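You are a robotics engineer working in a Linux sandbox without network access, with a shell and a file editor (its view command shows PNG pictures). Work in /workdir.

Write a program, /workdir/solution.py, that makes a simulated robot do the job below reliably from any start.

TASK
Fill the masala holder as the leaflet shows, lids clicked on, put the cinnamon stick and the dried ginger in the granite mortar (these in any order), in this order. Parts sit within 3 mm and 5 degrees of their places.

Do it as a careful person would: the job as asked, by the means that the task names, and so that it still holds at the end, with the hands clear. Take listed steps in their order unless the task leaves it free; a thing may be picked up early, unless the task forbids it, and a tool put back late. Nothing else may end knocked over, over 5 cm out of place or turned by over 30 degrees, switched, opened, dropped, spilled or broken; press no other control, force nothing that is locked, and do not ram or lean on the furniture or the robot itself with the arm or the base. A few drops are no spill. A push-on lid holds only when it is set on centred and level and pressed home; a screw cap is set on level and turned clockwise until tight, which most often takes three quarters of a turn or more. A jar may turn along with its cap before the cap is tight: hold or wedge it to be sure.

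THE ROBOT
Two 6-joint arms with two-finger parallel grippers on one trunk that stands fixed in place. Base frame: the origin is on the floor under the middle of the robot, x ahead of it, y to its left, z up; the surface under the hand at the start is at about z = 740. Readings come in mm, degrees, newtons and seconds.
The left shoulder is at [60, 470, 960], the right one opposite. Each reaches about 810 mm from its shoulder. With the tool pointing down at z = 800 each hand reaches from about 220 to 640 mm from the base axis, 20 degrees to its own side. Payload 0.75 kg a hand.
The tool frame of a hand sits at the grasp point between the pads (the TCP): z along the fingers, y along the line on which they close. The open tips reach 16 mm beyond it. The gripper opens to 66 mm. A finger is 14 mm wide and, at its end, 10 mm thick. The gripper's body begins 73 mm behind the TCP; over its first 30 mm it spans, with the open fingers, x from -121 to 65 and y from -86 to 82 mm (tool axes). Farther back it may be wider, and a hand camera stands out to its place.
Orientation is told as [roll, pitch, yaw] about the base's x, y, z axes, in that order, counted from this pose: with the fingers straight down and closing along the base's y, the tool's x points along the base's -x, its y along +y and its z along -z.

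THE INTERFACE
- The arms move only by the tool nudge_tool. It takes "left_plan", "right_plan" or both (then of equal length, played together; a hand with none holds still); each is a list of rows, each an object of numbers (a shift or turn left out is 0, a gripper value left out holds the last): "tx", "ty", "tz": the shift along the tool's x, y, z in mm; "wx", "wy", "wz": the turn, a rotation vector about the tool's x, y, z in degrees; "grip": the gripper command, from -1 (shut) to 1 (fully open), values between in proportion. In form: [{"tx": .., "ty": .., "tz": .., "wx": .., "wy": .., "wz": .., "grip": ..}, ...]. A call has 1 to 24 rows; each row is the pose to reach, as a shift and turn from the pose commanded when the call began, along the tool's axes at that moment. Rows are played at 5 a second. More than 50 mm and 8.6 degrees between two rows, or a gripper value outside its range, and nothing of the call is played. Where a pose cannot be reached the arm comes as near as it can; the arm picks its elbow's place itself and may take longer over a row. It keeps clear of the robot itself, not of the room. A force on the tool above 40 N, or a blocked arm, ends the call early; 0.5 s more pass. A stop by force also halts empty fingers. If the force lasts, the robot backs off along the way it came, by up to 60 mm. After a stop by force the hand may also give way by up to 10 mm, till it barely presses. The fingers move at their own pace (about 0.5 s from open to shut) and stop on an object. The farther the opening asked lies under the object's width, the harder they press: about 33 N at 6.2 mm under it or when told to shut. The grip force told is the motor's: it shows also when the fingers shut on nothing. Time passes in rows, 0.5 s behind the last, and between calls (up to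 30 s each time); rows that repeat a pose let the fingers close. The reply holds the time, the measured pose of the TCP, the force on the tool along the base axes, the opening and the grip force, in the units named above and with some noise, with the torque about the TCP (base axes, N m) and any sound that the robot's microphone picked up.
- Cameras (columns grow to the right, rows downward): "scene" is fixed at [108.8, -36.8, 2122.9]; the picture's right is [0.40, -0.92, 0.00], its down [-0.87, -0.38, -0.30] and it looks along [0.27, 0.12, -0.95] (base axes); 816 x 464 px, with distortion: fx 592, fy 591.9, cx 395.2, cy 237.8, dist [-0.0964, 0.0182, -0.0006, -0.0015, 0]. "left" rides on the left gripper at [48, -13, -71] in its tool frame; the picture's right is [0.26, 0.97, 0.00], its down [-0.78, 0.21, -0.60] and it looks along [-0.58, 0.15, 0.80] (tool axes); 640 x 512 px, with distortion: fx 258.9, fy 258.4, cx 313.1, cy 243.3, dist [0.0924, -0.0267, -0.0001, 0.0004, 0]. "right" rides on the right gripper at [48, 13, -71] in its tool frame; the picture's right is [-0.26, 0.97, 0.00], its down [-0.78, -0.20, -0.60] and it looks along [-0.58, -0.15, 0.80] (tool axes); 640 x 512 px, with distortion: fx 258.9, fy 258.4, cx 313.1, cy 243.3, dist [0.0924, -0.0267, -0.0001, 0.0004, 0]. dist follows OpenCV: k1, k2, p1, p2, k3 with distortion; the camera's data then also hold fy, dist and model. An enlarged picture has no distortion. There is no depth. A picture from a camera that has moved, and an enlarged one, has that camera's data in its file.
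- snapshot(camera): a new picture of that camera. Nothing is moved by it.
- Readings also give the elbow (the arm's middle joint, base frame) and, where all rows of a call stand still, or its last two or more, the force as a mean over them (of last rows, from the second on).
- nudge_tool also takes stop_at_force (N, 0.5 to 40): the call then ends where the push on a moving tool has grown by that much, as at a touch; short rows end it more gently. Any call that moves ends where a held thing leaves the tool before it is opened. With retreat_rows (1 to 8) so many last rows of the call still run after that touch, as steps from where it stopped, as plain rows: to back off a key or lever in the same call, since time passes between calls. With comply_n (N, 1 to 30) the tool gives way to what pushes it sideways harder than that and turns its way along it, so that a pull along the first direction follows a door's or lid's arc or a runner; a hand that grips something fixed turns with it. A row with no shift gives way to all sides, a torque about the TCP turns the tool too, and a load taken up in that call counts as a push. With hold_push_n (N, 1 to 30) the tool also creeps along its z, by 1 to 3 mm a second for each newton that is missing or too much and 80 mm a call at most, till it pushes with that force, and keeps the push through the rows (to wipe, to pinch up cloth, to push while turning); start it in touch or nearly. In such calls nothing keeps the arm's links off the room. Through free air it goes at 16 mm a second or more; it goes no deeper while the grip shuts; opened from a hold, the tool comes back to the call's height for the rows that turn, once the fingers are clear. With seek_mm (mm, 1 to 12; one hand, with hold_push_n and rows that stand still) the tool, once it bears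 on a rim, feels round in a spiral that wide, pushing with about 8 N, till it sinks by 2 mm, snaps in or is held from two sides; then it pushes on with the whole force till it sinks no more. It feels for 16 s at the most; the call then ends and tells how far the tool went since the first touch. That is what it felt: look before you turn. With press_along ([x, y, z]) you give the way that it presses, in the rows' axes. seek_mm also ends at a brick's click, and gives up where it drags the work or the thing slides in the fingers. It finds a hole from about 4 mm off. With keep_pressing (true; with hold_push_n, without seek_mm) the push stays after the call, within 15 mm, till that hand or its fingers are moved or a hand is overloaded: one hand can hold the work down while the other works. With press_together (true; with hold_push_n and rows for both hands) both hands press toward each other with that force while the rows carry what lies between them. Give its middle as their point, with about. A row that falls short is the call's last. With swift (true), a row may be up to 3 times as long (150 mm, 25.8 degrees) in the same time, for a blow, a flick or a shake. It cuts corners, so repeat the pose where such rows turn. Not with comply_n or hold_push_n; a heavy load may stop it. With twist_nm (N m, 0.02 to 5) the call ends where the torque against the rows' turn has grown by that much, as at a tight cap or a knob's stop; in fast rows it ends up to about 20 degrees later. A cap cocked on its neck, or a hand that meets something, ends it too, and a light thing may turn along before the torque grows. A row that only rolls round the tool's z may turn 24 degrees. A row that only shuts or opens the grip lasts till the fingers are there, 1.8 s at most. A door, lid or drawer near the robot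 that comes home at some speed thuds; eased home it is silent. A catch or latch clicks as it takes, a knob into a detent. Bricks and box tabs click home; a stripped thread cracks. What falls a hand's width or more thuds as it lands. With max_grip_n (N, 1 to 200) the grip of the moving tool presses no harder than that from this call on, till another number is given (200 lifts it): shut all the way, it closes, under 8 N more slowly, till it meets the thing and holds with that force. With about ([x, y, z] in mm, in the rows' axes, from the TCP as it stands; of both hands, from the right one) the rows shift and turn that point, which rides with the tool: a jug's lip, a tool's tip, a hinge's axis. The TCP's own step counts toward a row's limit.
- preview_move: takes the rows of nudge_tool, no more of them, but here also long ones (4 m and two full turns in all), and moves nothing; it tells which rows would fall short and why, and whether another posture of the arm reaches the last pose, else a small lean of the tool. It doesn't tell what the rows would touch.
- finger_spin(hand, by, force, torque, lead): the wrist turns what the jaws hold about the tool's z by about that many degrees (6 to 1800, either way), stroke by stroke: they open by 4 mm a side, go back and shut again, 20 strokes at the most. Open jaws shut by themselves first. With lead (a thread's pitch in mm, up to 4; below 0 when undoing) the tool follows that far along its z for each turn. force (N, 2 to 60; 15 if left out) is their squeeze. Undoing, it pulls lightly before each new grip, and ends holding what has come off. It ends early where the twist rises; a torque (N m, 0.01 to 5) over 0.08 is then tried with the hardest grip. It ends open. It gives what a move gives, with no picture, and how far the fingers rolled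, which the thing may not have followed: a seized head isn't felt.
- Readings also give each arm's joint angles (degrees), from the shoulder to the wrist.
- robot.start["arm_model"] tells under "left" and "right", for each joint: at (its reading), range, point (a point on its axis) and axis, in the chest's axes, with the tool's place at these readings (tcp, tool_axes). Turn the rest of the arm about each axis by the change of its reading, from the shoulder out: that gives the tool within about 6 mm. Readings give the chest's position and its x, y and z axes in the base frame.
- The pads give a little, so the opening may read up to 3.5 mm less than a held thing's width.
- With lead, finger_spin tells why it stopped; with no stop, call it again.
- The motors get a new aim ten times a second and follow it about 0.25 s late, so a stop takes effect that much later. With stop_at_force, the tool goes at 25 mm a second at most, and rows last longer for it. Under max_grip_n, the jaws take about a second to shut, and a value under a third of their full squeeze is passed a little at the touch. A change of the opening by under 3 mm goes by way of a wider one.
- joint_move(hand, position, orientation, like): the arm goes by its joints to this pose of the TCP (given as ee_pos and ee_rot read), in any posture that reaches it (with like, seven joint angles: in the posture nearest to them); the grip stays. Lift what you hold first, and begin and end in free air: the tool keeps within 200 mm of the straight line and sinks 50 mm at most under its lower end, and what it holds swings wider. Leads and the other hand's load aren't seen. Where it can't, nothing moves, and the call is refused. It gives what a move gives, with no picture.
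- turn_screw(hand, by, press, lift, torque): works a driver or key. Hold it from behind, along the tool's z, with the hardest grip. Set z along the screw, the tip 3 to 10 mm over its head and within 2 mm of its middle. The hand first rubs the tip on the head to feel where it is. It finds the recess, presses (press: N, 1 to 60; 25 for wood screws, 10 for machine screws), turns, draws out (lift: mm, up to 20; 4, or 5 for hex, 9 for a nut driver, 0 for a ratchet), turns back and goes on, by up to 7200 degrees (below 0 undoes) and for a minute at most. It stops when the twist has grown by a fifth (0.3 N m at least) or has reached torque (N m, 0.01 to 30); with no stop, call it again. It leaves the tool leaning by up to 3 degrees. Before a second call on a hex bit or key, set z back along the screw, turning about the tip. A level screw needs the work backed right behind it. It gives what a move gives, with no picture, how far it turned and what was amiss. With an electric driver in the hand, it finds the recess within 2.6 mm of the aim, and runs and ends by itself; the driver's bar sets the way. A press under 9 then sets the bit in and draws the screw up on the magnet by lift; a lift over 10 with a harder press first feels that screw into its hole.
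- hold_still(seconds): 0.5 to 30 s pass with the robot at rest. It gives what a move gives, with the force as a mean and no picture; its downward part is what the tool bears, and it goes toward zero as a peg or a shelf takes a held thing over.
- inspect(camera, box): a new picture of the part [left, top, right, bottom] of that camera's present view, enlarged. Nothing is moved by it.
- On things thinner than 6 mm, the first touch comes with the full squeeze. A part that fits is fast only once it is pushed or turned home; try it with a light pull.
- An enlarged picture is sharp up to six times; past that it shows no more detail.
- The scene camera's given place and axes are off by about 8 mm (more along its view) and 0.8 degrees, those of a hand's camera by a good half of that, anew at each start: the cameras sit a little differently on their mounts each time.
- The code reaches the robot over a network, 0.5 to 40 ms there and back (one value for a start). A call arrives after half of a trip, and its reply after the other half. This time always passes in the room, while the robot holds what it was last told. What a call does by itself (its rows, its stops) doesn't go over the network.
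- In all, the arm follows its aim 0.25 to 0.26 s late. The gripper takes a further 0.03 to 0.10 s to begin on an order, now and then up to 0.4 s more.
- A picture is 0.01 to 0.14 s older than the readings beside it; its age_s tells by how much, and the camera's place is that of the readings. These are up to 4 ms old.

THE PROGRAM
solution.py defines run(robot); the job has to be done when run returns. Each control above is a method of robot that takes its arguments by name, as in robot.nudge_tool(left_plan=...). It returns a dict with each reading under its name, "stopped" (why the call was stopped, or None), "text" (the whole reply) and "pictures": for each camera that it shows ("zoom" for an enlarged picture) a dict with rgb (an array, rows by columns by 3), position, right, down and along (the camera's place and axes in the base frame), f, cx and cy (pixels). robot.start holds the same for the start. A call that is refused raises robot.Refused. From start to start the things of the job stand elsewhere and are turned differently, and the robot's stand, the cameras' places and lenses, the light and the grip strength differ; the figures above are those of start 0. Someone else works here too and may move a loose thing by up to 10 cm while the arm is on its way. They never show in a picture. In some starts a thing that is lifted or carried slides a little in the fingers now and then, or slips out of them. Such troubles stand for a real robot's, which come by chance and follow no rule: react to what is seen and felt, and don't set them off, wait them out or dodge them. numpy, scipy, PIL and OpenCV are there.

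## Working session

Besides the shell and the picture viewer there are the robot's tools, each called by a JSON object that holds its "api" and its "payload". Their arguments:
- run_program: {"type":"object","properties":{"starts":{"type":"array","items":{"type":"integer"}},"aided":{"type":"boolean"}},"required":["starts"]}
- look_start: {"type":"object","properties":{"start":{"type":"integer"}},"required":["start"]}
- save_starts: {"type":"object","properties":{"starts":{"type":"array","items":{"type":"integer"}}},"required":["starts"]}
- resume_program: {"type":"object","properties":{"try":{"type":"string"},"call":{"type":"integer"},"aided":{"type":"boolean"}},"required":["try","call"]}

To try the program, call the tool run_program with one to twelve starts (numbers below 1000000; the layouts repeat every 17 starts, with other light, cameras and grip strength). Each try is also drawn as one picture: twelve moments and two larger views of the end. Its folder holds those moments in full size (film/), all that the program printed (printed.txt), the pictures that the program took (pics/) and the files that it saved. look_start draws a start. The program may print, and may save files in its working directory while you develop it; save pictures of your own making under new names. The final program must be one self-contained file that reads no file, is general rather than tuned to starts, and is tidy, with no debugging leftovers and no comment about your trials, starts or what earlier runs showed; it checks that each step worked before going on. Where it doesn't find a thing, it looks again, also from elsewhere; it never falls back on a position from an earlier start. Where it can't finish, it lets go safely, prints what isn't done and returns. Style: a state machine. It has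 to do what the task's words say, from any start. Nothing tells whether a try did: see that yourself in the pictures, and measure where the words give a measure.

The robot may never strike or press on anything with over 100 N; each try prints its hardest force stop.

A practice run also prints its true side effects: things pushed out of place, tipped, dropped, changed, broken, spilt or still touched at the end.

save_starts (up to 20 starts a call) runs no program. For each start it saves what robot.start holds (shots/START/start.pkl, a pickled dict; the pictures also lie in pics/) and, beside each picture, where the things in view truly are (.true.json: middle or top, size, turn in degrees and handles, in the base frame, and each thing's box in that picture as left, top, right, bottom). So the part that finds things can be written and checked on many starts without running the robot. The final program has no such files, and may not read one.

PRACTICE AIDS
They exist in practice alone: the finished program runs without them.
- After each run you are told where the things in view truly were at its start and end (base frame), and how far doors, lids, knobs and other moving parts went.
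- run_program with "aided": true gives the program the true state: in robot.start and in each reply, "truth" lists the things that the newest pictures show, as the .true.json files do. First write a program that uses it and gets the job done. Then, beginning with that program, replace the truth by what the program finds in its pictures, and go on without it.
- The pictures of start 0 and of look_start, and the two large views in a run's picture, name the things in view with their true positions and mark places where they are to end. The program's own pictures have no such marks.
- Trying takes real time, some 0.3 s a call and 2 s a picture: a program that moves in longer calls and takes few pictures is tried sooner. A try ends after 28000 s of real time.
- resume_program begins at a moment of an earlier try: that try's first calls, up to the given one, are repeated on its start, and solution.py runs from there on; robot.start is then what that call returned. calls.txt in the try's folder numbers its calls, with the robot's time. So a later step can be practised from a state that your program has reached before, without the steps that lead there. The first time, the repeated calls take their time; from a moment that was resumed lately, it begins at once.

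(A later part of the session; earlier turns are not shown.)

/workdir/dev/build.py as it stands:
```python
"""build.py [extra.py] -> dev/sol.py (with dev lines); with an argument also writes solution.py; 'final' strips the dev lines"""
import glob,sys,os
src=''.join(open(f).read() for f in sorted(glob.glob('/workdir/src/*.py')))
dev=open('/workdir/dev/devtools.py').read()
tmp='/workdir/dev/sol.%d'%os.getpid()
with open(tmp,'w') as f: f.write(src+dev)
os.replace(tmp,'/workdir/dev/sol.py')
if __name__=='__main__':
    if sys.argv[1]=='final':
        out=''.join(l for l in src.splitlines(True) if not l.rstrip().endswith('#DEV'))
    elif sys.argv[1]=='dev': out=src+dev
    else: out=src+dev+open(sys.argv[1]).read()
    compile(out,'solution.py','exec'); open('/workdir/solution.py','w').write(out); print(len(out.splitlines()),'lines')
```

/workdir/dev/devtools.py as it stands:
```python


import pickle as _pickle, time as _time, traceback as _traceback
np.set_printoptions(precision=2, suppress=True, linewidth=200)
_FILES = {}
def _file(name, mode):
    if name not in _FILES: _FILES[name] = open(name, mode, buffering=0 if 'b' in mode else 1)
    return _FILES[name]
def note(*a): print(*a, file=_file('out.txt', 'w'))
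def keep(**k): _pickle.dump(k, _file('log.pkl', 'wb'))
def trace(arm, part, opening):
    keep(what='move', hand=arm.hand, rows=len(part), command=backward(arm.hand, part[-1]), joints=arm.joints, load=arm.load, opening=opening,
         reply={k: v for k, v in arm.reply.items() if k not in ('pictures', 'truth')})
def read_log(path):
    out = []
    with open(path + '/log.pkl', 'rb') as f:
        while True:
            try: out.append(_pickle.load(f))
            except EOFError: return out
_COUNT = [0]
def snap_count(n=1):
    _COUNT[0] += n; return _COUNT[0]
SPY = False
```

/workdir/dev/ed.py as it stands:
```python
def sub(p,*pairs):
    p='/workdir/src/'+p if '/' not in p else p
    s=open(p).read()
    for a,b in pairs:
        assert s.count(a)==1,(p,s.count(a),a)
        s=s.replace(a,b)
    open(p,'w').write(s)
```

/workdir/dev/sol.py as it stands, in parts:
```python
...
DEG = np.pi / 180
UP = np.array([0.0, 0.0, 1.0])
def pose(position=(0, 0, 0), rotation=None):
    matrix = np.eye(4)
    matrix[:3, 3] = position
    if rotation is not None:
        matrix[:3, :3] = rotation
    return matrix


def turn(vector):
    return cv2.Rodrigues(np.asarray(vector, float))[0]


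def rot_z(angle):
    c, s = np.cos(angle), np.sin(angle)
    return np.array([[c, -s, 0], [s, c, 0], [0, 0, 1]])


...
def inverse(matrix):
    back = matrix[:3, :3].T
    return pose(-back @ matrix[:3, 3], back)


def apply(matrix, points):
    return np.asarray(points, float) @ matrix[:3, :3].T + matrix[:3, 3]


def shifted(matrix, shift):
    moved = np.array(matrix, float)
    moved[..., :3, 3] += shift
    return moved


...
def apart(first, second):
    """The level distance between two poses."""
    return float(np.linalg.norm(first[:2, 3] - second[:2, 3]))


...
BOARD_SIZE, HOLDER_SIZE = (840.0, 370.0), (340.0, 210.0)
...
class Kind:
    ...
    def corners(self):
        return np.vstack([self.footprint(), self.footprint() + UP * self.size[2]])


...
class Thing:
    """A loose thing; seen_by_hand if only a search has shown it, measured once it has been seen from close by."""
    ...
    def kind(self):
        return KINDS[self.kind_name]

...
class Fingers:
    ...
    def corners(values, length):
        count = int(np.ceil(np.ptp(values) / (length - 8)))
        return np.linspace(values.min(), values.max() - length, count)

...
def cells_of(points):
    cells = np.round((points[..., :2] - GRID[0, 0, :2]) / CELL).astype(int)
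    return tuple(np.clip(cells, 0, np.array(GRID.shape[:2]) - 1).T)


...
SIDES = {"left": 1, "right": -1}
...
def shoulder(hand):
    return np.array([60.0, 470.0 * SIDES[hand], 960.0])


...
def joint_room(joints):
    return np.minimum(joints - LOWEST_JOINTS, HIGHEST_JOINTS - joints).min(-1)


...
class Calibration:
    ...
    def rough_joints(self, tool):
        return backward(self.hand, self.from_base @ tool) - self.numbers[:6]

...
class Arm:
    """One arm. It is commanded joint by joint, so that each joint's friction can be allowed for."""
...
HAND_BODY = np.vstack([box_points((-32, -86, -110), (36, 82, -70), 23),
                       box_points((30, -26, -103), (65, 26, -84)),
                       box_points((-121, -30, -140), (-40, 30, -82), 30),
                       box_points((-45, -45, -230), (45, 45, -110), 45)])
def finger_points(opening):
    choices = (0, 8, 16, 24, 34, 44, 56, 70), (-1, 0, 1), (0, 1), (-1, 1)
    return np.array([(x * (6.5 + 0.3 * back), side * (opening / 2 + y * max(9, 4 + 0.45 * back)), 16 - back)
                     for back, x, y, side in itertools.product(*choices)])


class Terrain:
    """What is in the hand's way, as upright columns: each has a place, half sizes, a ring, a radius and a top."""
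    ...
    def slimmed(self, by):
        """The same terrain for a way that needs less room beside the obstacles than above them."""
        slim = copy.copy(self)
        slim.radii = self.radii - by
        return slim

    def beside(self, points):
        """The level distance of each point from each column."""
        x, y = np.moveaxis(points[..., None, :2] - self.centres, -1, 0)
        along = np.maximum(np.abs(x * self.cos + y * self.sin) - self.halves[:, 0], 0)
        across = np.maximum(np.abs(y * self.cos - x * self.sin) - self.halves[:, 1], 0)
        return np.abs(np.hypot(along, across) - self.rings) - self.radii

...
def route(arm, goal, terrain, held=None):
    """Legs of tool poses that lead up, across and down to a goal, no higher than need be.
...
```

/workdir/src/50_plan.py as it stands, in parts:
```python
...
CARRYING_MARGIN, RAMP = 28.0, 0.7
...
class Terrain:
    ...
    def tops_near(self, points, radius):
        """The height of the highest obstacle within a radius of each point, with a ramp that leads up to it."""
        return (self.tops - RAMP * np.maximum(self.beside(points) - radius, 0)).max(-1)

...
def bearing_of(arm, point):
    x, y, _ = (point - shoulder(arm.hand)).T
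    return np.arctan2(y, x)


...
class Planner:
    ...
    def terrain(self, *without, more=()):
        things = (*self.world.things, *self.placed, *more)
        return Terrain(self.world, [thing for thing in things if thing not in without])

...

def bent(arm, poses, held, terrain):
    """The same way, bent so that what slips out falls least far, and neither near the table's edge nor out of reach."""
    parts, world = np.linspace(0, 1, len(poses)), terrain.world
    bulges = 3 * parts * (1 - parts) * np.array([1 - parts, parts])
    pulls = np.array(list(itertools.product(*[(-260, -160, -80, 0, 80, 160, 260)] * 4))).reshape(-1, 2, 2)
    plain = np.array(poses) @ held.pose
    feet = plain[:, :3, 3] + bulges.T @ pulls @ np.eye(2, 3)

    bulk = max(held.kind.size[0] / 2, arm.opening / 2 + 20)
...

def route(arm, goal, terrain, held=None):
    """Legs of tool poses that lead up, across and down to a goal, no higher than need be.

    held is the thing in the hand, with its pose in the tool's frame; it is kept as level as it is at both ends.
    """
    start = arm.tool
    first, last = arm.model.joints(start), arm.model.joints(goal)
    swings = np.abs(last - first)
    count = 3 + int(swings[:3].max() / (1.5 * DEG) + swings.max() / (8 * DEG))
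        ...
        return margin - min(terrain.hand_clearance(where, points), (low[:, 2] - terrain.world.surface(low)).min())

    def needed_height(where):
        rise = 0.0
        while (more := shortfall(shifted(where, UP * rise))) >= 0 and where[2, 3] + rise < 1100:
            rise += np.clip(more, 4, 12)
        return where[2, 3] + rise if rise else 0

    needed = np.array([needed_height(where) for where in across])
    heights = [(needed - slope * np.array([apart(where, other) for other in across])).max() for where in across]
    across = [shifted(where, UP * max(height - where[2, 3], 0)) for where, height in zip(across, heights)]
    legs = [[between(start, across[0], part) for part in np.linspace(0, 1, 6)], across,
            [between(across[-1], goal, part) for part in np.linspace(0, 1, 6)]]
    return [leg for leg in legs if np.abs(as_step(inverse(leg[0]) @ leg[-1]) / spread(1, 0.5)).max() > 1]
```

View /tmp/m.png

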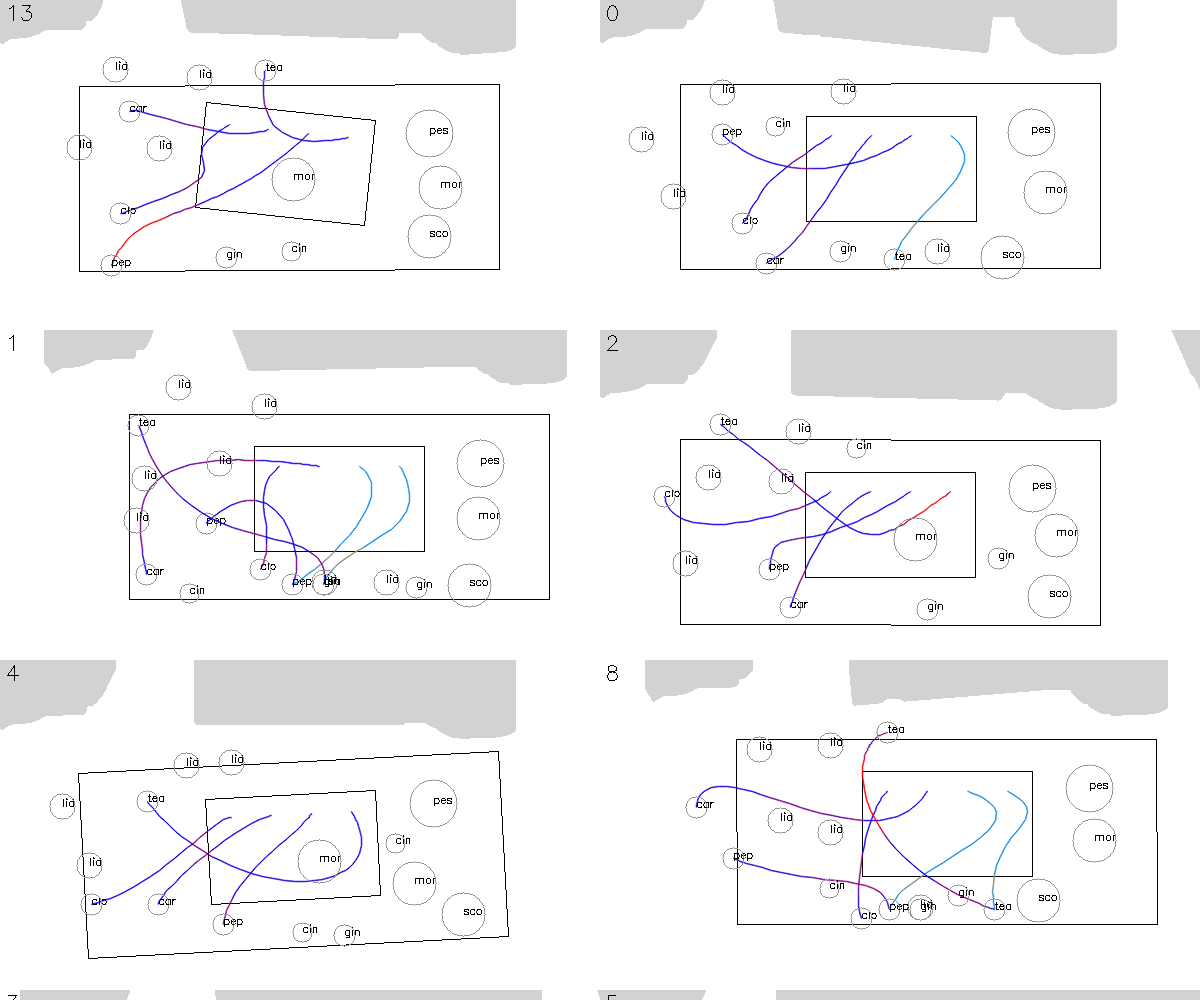

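```bash
cd /workdir && cat > /tmp/t.py <<'E'
from t_plan import *
class A2(FakeArm):
    load=0.0
    paced=Arm.paced
arms=[A2(h) for h in SIDES]
np.set_printoptions(precision=0,suppress=True,linewidth=200)
for s,name in ((13,'pepper'),(2,'tea'),(8,'tea')):
    w=copy.deepcopy(W[s]); w.slack=0
    m=next(m for m in pickle.load(open('/workdir/dev/moves/moves_%d.pkl'%s,'rb')) if m['name']==name)
    w.holder=m['holder']; arm=next(a for a in arms if a.hand==m['hand']); held=Thing(m['name'],inverse(m['grasp']))
    arm.tool=m['start']@m['grasp']; arm.opening=44
    goal=shifted(m['end'],UP*(28+m['depth']))@m['grasp']
    oth=[Thing(*o) for o in m['others']]; T=Terrain(w,oth); names=['holder','robot']+['post']*len(w.posts)+[o.name for o in oth]
    legs=route(arm,goal,T,held); S=T.slimmed(12)
    print(s,name,m['hand'],'tilt',np.arcsin(-m['grasp'][2,0])/DEG, 'start J',arm.model.rough_joints(arm.tool)/DEG,'goal J',arm.model.rough_joints(goal)/DEG)
    big=max(legs,key=len)
    for p in big[::max(len(big)//14,1)]:
        P=np.vstack([HAND_BODY,finger_points(44),apply(held.pose,held.kind.corners())]); pts=apply(p,P); pts[:len(HAND_BODY),2]-=5
        g=np.maximum(S.beside(pts),pts[:,2:]-S.tops); i,j=np.unravel_index(g.argmin(),g.shape)
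        cl=(pts[:,2]-w.clutter[cells_of(pts)])
        print('  ',(p@held.pose)[:3,3],names[j],'%.0f'%g.min(),P[i],'clutter %.0f'%cl.min(),arm.model.rough_joints(p)/DEG)
E
./py /tmp/t.py
```

```text
13 pepper left tilt 29.999999999999996 start J [ -32.   17.  139.   42.   44. -148.] goal J [-41.  56.  49.   0.  45.  -0.]
   [304. 427. 794.] robot 50 [ 36.  82. -90.] clutter 794 [ -32.    7.  138.   36.   52. -139.]
   [329. 416. 813.] clove 37 [  0. -31.  16.] clutter 813 [ -32.    7.  133.   35.   56. -132.]
   [349. 402. 828.] clove 30 [  3. -14.  39.] clutter 828 [ -32.    7.  129.   36.   57. -126.]
   [365. 385. 828.] clove 30 [  1. -11.  40.] clutter 828 [ -34.    8.  127.   37.   55. -122.]
   [379. 365. 830.] clove 32 [ 0. -9. 40.] clutter 830 [ -35.    9.  125.   38.   53. -117.]
   [390. 343. 820.] clove 37 [ 1. 11. 40.] clutter 820 [ -37.   12.  124.   41.   49. -113.]
   [401. 318. 801.] clove 50 [-6. 31. 16.] clutter 801 [ -39.   16.  123.   45.   44. -110.]
   [412. 291. 789.] holder 30 [ 11. -21.  34.] clutter 789 [ -41.   19.  121.   48.   39. -106.]
   [423. 261. 798.] holder 39 [-2.  0. 41.] clutter 798 [-42.  19. 118.  46.  36. -96.]
   [436. 229. 798.] holder 39 [-2.  0. 41.] clutter 798 [-42.  21. 114.  45.  33. -86.]
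   [452. 195. 796.] holder 37 [-1.  3. 41.] clutter 796 [-43.  25. 108.  41.  30. -73.]
   [471. 160. 798.] holder 39 [-1.  6. 41.] clutter 798 [-43.  28. 101.  33.  28. -56.]
   [495. 122. 798.] holder 39 [ 0.  9. 40.] clutter 798 [-42.  34.  91.  22.  29. -38.]
   [524.  83. 798.] holder 39 [ 0.  9. 40.] clutter 798 [-42.  41.  77.  10.  33. -19.]
   [559.  42. 797.] holder 38 [ 1. 11. 40.] clutter 797 [-41.  52.  56.   2.  42.  -3.]
2 tea left tilt 35.00000000000002 start J [  1.  46.  83. -44.  29.  72.] goal J [-47.  58.  46. -10.  42.  18.]
   [645. 409. 772.] lid 57 [ 20. -46. -28.] clutter 772 [  1.  42.  83. -40.  32.  67.]
   [601. 351. 778.] lid 47 [ 11. -33.   0.] clutter 778 [ -5.  36.  93. -45.  28.  73.]
   [562. 302. 793.] lid 32 [ 24. -22.  26.] clutter 793 [-11.  31. 100. -47.  27.  74.]
   [528. 261. 794.] lid 33 [ 24. -22.  26.] clutter 794 [-17.  28. 105. -50.  25.  76.]
   [499. 226. 794.] lid 34 [30. 18. 21.] clutter 794 [-22.  26. 108. -51.  24.  77.]
   [474. 197. 798.] holder 39 [ 24. -22.  26.] clutter 798 [-26.  25. 109. -52.  23.  77.]
   [455. 172. 798.] holder 39 [ 24. -22.  26.] clutter 798 [-30.  25. 110. -51.  22.  75.]
   [440. 151. 798.] holder 39 [ 24. -22.  26.] clutter 798 [-34.  25. 110. -51.  21.  73.]
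   [431. 131. 796.] holder 37 [  5. -11.  39.] clutter 796 [-37.  26. 109. -48.  20.  70.]
   [426. 112. 798.] holder 39 [ 2. -3. 41.] clutter 798 [-39.  27. 106. -44.  21.  64.]
   [426.  94. 798.] holder 39 [ 10. -18.  35.] clutter 798 [-41.  28. 103. -41.  20.  59.]
   [432.  74. 802.] holder 43 [ 24. -22.  26.] clutter 802 [-42.  30.  99. -35.  21.  51.]
   [442.  51. 819.] pepper 37 [ 0. 31. 16.] clutter 819 [-44.  32.  92. -27.  25.  40.]
   [458.  26. 838.] pepper 32 [ 4.  9. 40.] clutter 838 [-45.  35.  83. -19.  30.  31.]
   [478.  -5. 838.] pepper 32 [37.  6. 16.] clutter 838 [-46.  41.  70. -15.  35.  24.]
   [504. -41. 826.] pepper 38 [34. 14. 18.] clutter 826 [-47.  52.  52. -11.  42.  18.]
8 tea left tilt 63.999999999999986 start J [-32.  68.  43.  -2.  14.  -5.] goal J [-53.  58.  64. -84.  46. 111.]
   [690.  74. 797.] clove 31 [ 65. -26. -84.] clutter 793 [-32.  62.  45.  -1.  18.  -6.]
   [684.  90. 788.] clove 37 [ 48. -26. -84.] clutter 785 [-30.  59.  53. -11.  13.   6.]
   [675. 103. 781.] clove 32 [ 23. -51. -40.] clutter 777 [-29.  57.  58. -23.  12.  20.]
   [660. 113. 794.] clove 38 [ 20. -46. -28.] clutter 790 [-28.  52.  67. -55.   9.  54.]
   [642. 121. 808.] clove 42 [ 11. -33.   0.] clutter 805 [-28.  47.  76. -83.  11.  85.]
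   [620. 125. 824.] clove 36 [ 39. -22.  25.] clutter 821 [-27.  42.  82. -92.  14.  97.]
   [595. 124. 835.] clove 28 [ 31. -14.  42.] clutter 833 [-27.  38.  88. -96.  18. 104.]
   [569. 120. 840.] clove 32 [30. 11. 44.] clutter 838 [-27.  35.  93. -99.  22. 110.]
   [540. 111. 840.] clove 32 [30. 11. 44.] clutter 838 [ -28.   33.   97. -101.   26.  116.]
   [510.  97. 832.] clove 34 [32. 16. 40.] clutter 830 [ -30.   32.  100. -103.   31.  121.]
   [480.  77. 807.] holder 46 [30. 11. 44.] clutter 805 [ -32.   35.  102. -106.   35.  129.]
   [450.  51. 799.] holder 39 [30. 11. 44.] clutter 798 [ -35.   37.  101. -104.   38.  130.]
   [421.  19. 795.] holder 35 [30. 11. 44.] clutter 794 [ -38.   39.   98. -101.   41.  130.]
   [393. -20. 797.] ginger 34 [29.  3. 46.] clutter 797 [-42.  41.  93. -97.  43. 126.]
   [367. -66. 795.] ginger 32 [30. 11. 44.] clutter 795 [-47.  46.  85. -92.  44. 121.]
   [ 343. -119.  786.] ginger 30 [48. -3.  7.] clutter 786 [-51.  54.  71. -86.  46. 114.]
```

```bash
cd /workdir && cat > /tmp/e.py <<'E'
from ed import sub
s=open('/workdir/src/50_plan.py').read()
old=s[s.index('def bent('):s.index('def route(')]
new='''def ramped(heights, lengths, slope):
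    """The least heights above the given ones that change by no more than a slope along ways with these lengths."""
    run = slope * lengths.cumsum(-1)
    return np.maximum(np.maximum.accumulate(heights + run, -1) - run,
                      np.maximum.accumulate((heights - run)[..., ::-1], -1)[..., ::-1] + run)


def step_lengths(points):
    return np.linalg.norm(np.diff(points[..., :2], axis=-2, prepend=points[..., :1, :2]), axis=-1)


def bent(arm, poses, held, terrain):
    """The same way, bent so that what slips out falls least far, and neither near the table's edge nor out of reach."""
    parts, world = np.linspace(0, 1, len(poses)), terrain.world
    bulges = 3 * parts * (1 - parts) * np.array([1 - parts, parts])
    pulls = np.array(list(itertools.product(*[(-260, -160, -80, 0, 80, 160, 260)] * 4))).reshape(-1, 2, 2)
    plain = np.array(poses) @ held.pose
    feet = plain[:, :3, 3] + bulges.T @ pulls @ np.eye(2, 3)

    surface, lengths = world.surface(feet), step_lengths(feet)
    tops = np.maximum(terrain.tops_near(feet, held.kind.size[0] / 2 + CARRYING_MARGIN), surface)
    heights = ramped(tops + CARRYING_MARGIN, lengths, RAMP)
    to_edge = apply(inverse(world.board), feet)[..., 1] + BOARD_SIZE[1] / 2
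    reach = np.linalg.norm((feet - shoulder(arm.hand))[..., :2], axis=-1)
    loss = 1 + (np.maximum(100 - to_edge, 0) / 50) ** 2 + (np.maximum(reach - 540, 0) / 80) ** 2
    costs = (lengths * (1 + loss * ((heights - surface) / CARRYING_MARGIN) ** 2.5)).sum(1)

    def joints(way, rises=0.0):
        return arm.model.rough_joints(shifted(way, np.outer(rises, UP)) @ inverse(held.pose))

    for index in costs.argsort()[:60]:
        places, bearings = feet[index], bearing_of(arm, feet[index])
        swings, rises = bearings - bearing_of(arm, plain[:, :3, 3]), np.maximum(heights[index] - places[:, 2], 0)
        way = np.array([pose(at, rot_z(swing) @ where[:3, :3]) for at, swing, where in zip(places, swings, plain)])
        # Where the wrist would come near straight, the hand dips a little.
        dips = np.maximum(min(joints(plain, rises)[:, 4].min(), 18 * DEG) - joints(way, rises)[:, 4], 0)
        for where, bearing, dip in zip(way, bearings, dips):
            where[:3, :3] = turn(rot_z(bearing)[:, 1] * dip) @ where[:3, :3]
        ample = min(joint_room(joints(plain)).min(), 4 * DEG) - DEG
        if dips.max() < 12 * DEG and joint_room(joints(way, rises)).min() > ample:
            return way @ inverse(held.pose)
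    return poses


'''
sub('50_plan.py',(old,new),
('''        """The height of the highest obstacle within a radius of each point, with a ramp that leads up to it."""
        return (self.tops - RAMP * np''','''        """The height of the highest obstacle within about this radius of each point."""
        return (self.tops - 2.5 * np'''),
('''    needed = np.array([needed_height(where) for where in across])
    heights = [(needed - slope * np.array([apart(where, other) for other in across])).max() for where in across]
''','''    needed = np.array([needed_height(where) for where in across])
    heights = ramped(needed, step_lengths(np.array(across)[:, :3, 3]), slope)
'''))
E
./py /tmp/e.py && python dev/build.py dev >/dev/null; (K=tin ./py dev/t_route2.py 13 0 1 2 4 8 3 5 6 7 9 10 11 12 14 15 16)
```

```text
cpu max 3.8 mean 1.2; mean top height 62, mean length 362 rows 33.9
tin      n 83 rows/move 32.9: >38 5.2 >50 1.9 >65 0.0 | edge<80&>38 1.01 edge<80 5.7 | far>600 9.1 far&>38 1.0 | lean>8 1.4
lid      n 86 rows/move 35.4: >38 18.0 >50 14.1 >65 11.0 | edge<80&>38 0.64 edge<80 3.2 | far>600 10.3 far&>38 7.3 | lean>8 1.3
mortar   n 22 rows/move 42.2: >38 36.1 >50 35.3 >65 32.5 | edge<80&>38 1.18 edge<80 1.5 | far>600 3.1 far&>38 3.1 | lean>8 0.0
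pestle   n 18 rows/move 29.7: >38 12.6 >50 2.6 >65 0.0 | edge<80&>38 0.00 edge<80 0.6 | far>600 3.6 far&>38 0.1 | lean>8 0.0
scoop    n 18 rows/move 38.1: >38 11.7 >50 2.8 >65 0.0 | edge<80&>38 0.11 edge<80 3.9 | far>600 1.7 far&>38 0.2 | lean>8 0.0
cinnamon n 22 rows/move 29.9: >38 18.7 >50 14.3 >65 9.9 | edge<80&>38 1.77 edge<80 7.5 | far>600 1.7 far&>38 0.7 | lean>8 0.0
ginger   n 24 rows/move 27.8: >38 15.6 >50 12.2 >65 8.5 | edge<80&>38 1.42 edge<80 10.5 | far>600 0.8 far&>38 0.3 | lean>8 0.0
1 mortar cpu 0.7 room 6.5 jump 4.2 overloaded-up 2 top 97 len 523 lean 0 rows 37 clear 32
8 tea cpu 1.3 room -4.1 jump 4.4 overloaded-up 0 top 57 len 621 lean 4 rows 74 clear 10
8 lid cpu 0.6 room 5.9 jump 4.3 overloaded-up 0 top 72 len 429 lean 9 rows 38 clear 22
3 lid cpu 0.8 room 6.7 jump 3.7 overloaded-up 0 top 88 len 554 lean 11 rows 42 clear 21
7 lid cpu 1.5 room 3.1 jump 4.4 overloaded-up 0 top 52 len 525 lean 9 rows 60 clear 24
10 tea cpu 0.8 room 6.5 jump 4.0 overloaded-up 0 top 59 len 549 lean 10 rows 43 clear 21
12 lid cpu 0.8 room 5.9 jump 4.3 overloaded-up 0 top 72 len 414 lean 11 rows 39 clear 22
12 mortar cpu 0.6 room 2.6 jump 4.2 overloaded-up 2 top 97 len 476 lean 0 rows 39 clear 29
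15 lid cpu 0.6 room 6.1 jump 4.2 overloaded-up 0 top 76 len 557 lean 10 rows 46 clear 21
```

View /tmp/m.png

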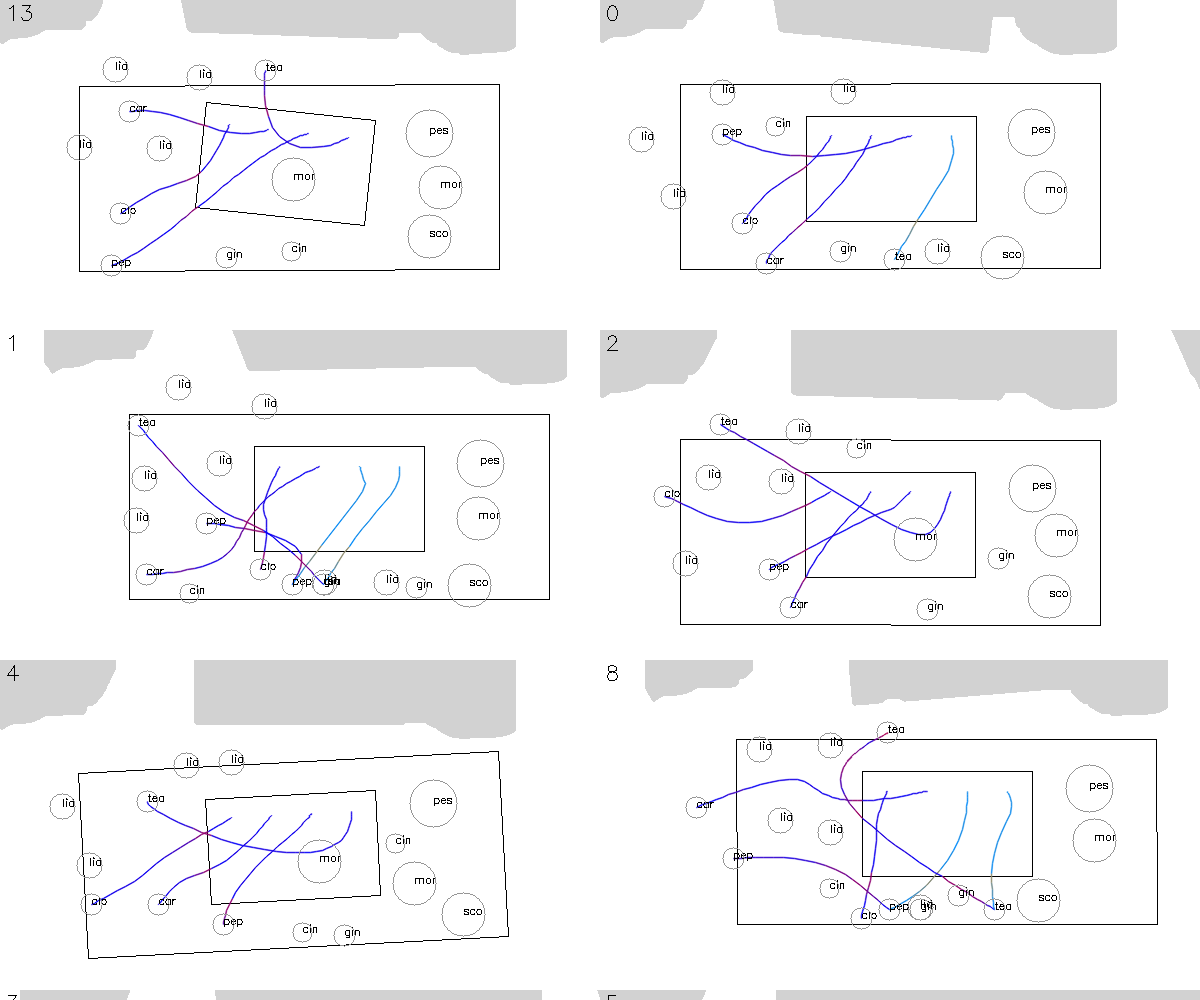

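```bash
cd /workdir && sed -i "s/for s,name in .*/for s,name in ((8,'tea'),):/; s/big\[::max(len(big)\/\/14,1)\]/big[:26:2]/" /tmp/t.py && cat >> /tmp/t.py <<'E'
    import sol
    keepbent=sol.bent
    def nb(arm,poses,held,terrain):
        print('plain'); print((arm.model.rough_joints(np.array(poses))/DEG)[:26:2]); return poses
    sol.bent=nb
    legs=sol.route(arm,goal,T,held); print((arm.model.rough_joints(np.array(max(legs,key=len)))/DEG)[:26:2])
    print([(o.name,o.pose[:3,3]) for o in oth])
E
./py /tmp/t.py; grep -h -A3 "tea left to None" runs/03[134]_start10{11,28,45}/out.txt | cut -c1-150
```

```text
8 tea left tilt 63.999999999999986 start J [-32.  68.  43.  -2.  14.  -5.] goal J [-53.  58.  64. -84.  46. 111.]
   [690.  74. 797.] clove 31 [ 65. -26. -84.] clutter 793 [-32.  62.  45.  -1.  18.  -6.]
   [684.  86. 793.] clove 32 [ 65. -26. -84.] clutter 789 [-31.  59.  52.  -4.  14.  -2.]
   [678.  97. 785.] clove 36 [ 23. -51. -40.] clutter 780 [-30.  59.  54.  -7.  15.   1.]
   [672. 107. 779.] clove 32 [ 23. -51. -40.] clutter 774 [-30.  57.  56.  -9.  16.   4.]
   [666. 116. 781.] clove 34 [ 23. -51. -40.] clutter 775 [-29.  55.  59. -12.  16.   7.]
   [660. 125. 788.] lid 29 [43. 20. 18.] clutter 782 [-28.  53.  63. -15.  15.  12.]
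   [654. 132. 795.] lid 30 [35. 21. 33.] clutter 789 [-28.  50.  67. -21.  14.  17.]
   [649. 140. 796.] lid 30 [32. 16. 40.] clutter 791 [-27.  48.  71. -31.  11.  29.]
   [643. 146. 797.] lid 31 [30. 11. 44.] clutter 792 [-27.  46.  76. -50.   9.  49.]
   [637. 151. 797.] lid 32 [30.  9. 45.] clutter 793 [-26.  45.  80. -80.   8.  79.]
   [631. 156. 797.] lid 32 [30. 11. 44.] clutter 793 [ -26.   43.   84. -107.    9.  108.]
   [625. 160. 796.] lid 32 [30. 11. 44.] clutter 793 [ -25.   42.   87. -119.   11.  121.]
   [620. 163. 796.] lid 32 [30. 11. 44.] clutter 793 [ -25.   42.   89. -121.   13.  124.]
plain
[[-32.  68.  43.  -2.  14.  -5.]
 [-32.  68.  45.  -5.  12.  -1.]
 [-33.  67.  47.  -9.  11.   3.]
 [-33.  66.  49. -14.  10.   9.]
 [-33.  65.  50. -20.  10.  15.]
 [-34.  64.  52. -26.   9.  23.]
 [-34.  63.  53. -34.   9.  31.]
 [-35.  63.  55. -42.   9.  40.]
 [-35.  62.  56. -50.   9.  49.]
 [-35.  61.  57. -58.   9.  57.]
 [-36.  61.  59. -65.   9.  65.]
 [-36.  60.  60. -71.  10.  71.]
 [-37.  60.  61. -76.  11.  77.]]
[[-32.  62.  45.  -1.  18.  -6.]
 [-32.  61.  47.  -4.  17.  -3.]
 [-33.  61.  48.  -6.  16.   1.]
 [-33.  60.  50. -10.  15.   4.]
 [-33.  59.  52. -13.  14.   9.]
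 [-34.  58.  53. -17.  14.  13.]
 [-34.  57.  55. -21.  14.  18.]
 [-35.  55.  56. -25.  14.  22.]
 [-35.  54.  57. -29.  14.  26.]
 [-35.  53.  58. -32.  14.  31.]
 [-36.  52.  59. -35.  15.  35.]
 [-36.  51.  61. -39.  15.  39.]
 [-37.  50.  62. -44.  16.  44.]]
[('mortar', array([ 473., -339.,  746.])), ('lid', array([514., 289., 746.])), ('lid', array([490., 189., 746.])), ('lid', array([656., 330., 746.])), ('lid', array([664., 189., 746.])), ('pestle', array([ 579., -329.,  746.])), ('scoop', array([ 353., -227.,  746.])), ('cinnamon', array([379., 192., 746.])), ('ginger', array([363., -67., 746.])), ('cardamom', array([573.,  -4., 754.])), ('clove', array([573.,  76., 754.])), ('pepper', array([573., -84., 754.]))]
    tea left to None tilt 66 effort 31.5 
 130.8 approach
    found [ 0.59 -0.22 -2.22] lean 10.1 (9.6) yaw -0.1 support 0.83 0.78 113
 147.6 choose
    tea left to None tilt 66 effort 36.9 
 147.6 approach
    found [-0.53  0.39 -0.54] lean 10.2 (10.1) yaw -0.0 support 0.78 0.67 105
 157.1 grasp
--
    tea left to None tilt 64 effort 35.8 
 124.8 approach
    found [ 0.18  0.82 -0.94] lean 10.2 (10.0) yaw 0.0 support 0.76 0.68 104
 142.3 choose
    tea left to None tilt 66 effort 36.1 
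 142.3 approach
    found [-0.39  0.09  0.03] lean 10.3 (10.2) yaw -0.0 support 0.76 0.67 103
 154.7 graspgrep: runs/03[134]_start1011/out.txt: No such file or directory
```

```bash
cd /workdir && cat > /tmp/e.py <<'E'
from ed import sub
sub('50_plan.py',
('''    for index in costs.argsort()[:60]:
''','''    ends = joints(plain[[0, -1]])
    least_wrist, least_room = min(*ends[:, 4], 18 * DEG), min(*joint_room(ends), 4 * DEG) - DEG
    for index in costs.argsort()[:60]:
'''),
('np.maximum(min(joints(plain, rises)[:, 4].min(), 18 * DEG) - joints','np.maximum(least_wrist - joints'),
('''        ample = min(joint_room(joints(plain)).min(), 4 * DEG) - DEG
''',''),
('> ample:','> least_room:'),
('''            return way @ inverse(held.pose)
''','''            note('    bent', pulls[index].ravel(), 'dip %.0f' % (dips.max() / DEG), 'cost %.0f plain %.0f' % (costs[index], costs[len(costs) // 2]))  #DEV
            return way @ inverse(held.pose)
'''))
E
./py /tmp/e.py && python dev/build.py dev >/dev/null; grep -n "def note" -A4 dev/devtools.py; (K=lid,scoop,pestle ./py dev/t_route2.py 13 0 1 10 12 8 3 5 6 7 9 2 11 4 14 15 16 | grep -v "^ *bent")
```

```text
9:def note(*a): print(*a, file=_file('out.txt', 'w'))
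10-def keep(**k): _pickle.dump(k, _file('log.pkl', 'wb'))
11-def trace(arm, part, opening):
12-    keep(what='move', hand=arm.hand, rows=len(part), command=backward(arm.hand, part[-1]), joints=arm.joints, load=arm.load, opening=opening,
13-         reply={k: v for k, v in arm.reply.items() if k not in ('pictures', 'truth')})
cpu max 3.8 mean 1.2; mean top height 62, mean length 362 rows 33.9
tin      n 83 rows/move 32.9: >38 5.2 >50 1.7 >65 0.0 | edge<80&>38 1.11 edge<80 5.8 | far>600 9.1 far&>38 0.9 | lean>8 1.3
lid      n 86 rows/move 35.4: >38 18.0 >50 14.1 >65 11.0 | edge<80&>38 0.64 edge<80 3.2 | far>600 10.3 far&>38 7.3 | lean>8 1.5
mortar   n 22 rows/move 42.2: >38 36.1 >50 35.3 >65 32.5 | edge<80&>38 1.18 edge<80 1.5 | far>600 3.1 far&>38 3.1 | lean>8 0.0
pestle   n 18 rows/move 29.7: >38 12.6 >50 2.6 >65 0.0 | edge<80&>38 0.00 edge<80 0.6 | far>600 3.6 far&>38 0.1 | lean>8 0.0
scoop    n 18 rows/move 38.1: >38 11.7 >50 2.8 >65 0.0 | edge<80&>38 0.11 edge<80 3.9 | far>600 1.7 far&>38 0.2 | lean>8 0.0
cinnamon n 22 rows/move 29.9: >38 18.7 >50 14.3 >65 9.9 | edge<80&>38 1.77 edge<80 7.5 | far>600 1.7 far&>38 0.7 | lean>8 0.0
ginger   n 24 rows/move 27.8: >38 15.6 >50 12.2 >65 8.5 | edge<80&>38 1.42 edge<80 10.5 | far>600 0.8 far&>38 0.3 | lean>8 0.0
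1 mortar cpu 0.9 room 6.5 jump 4.2 overloaded-up 2 top 97 len 523 lean 0 rows 37 clear 32
10 tea cpu 1.0 room 6.5 jump 4.0 overloaded-up 0 top 59 len 549 lean 10 rows 43 clear 21
12 lid cpu 0.8 room 5.9 jump 4.3 overloaded-up 0 top 72 len 414 lean 11 rows 39 clear 22
12 mortar cpu 0.6 room 2.6 jump 4.2 overloaded-up 2 top 97 len 476 lean 0 rows 39 clear 29
8 tea cpu 1.8 room 0.8 jump 4.4 overloaded-up 0 top 57 len 724 lean 0 rows 76 clear 10
8 lid cpu 0.8 room 5.9 jump 4.3 overloaded-up 0 top 72 len 429 lean 9 rows 38 clear 22
3 lid cpu 0.8 room 6.7 jump 3.7 overloaded-up 0 top 88 len 554 lean 11 rows 42 clear 21
7 lid cpu 1.6 room 3.1 jump 4.4 overloaded-up 0 top 52 len 525 lean 9 rows 60 clear 24
15 lid cpu 0.6 room 6.1 jump 4.2 overloaded-up 0 top 76 len 557 lean 10 rows 46 clear 21
```

View /tmp/m.png

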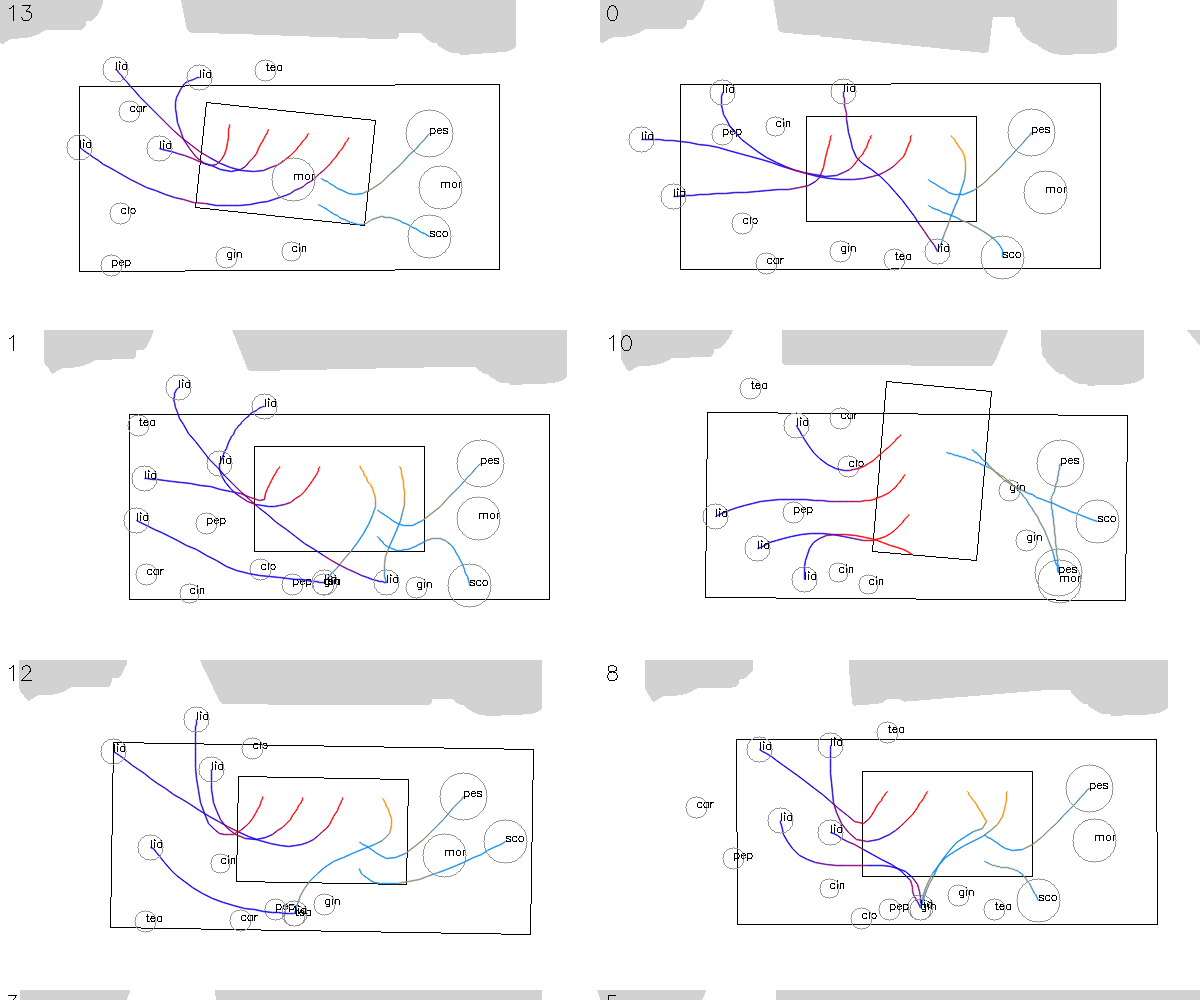

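```bash
cd /workdir && rm -f out.txt log.pkl; python dev/build.py dev
```

```text
2602 lines
```

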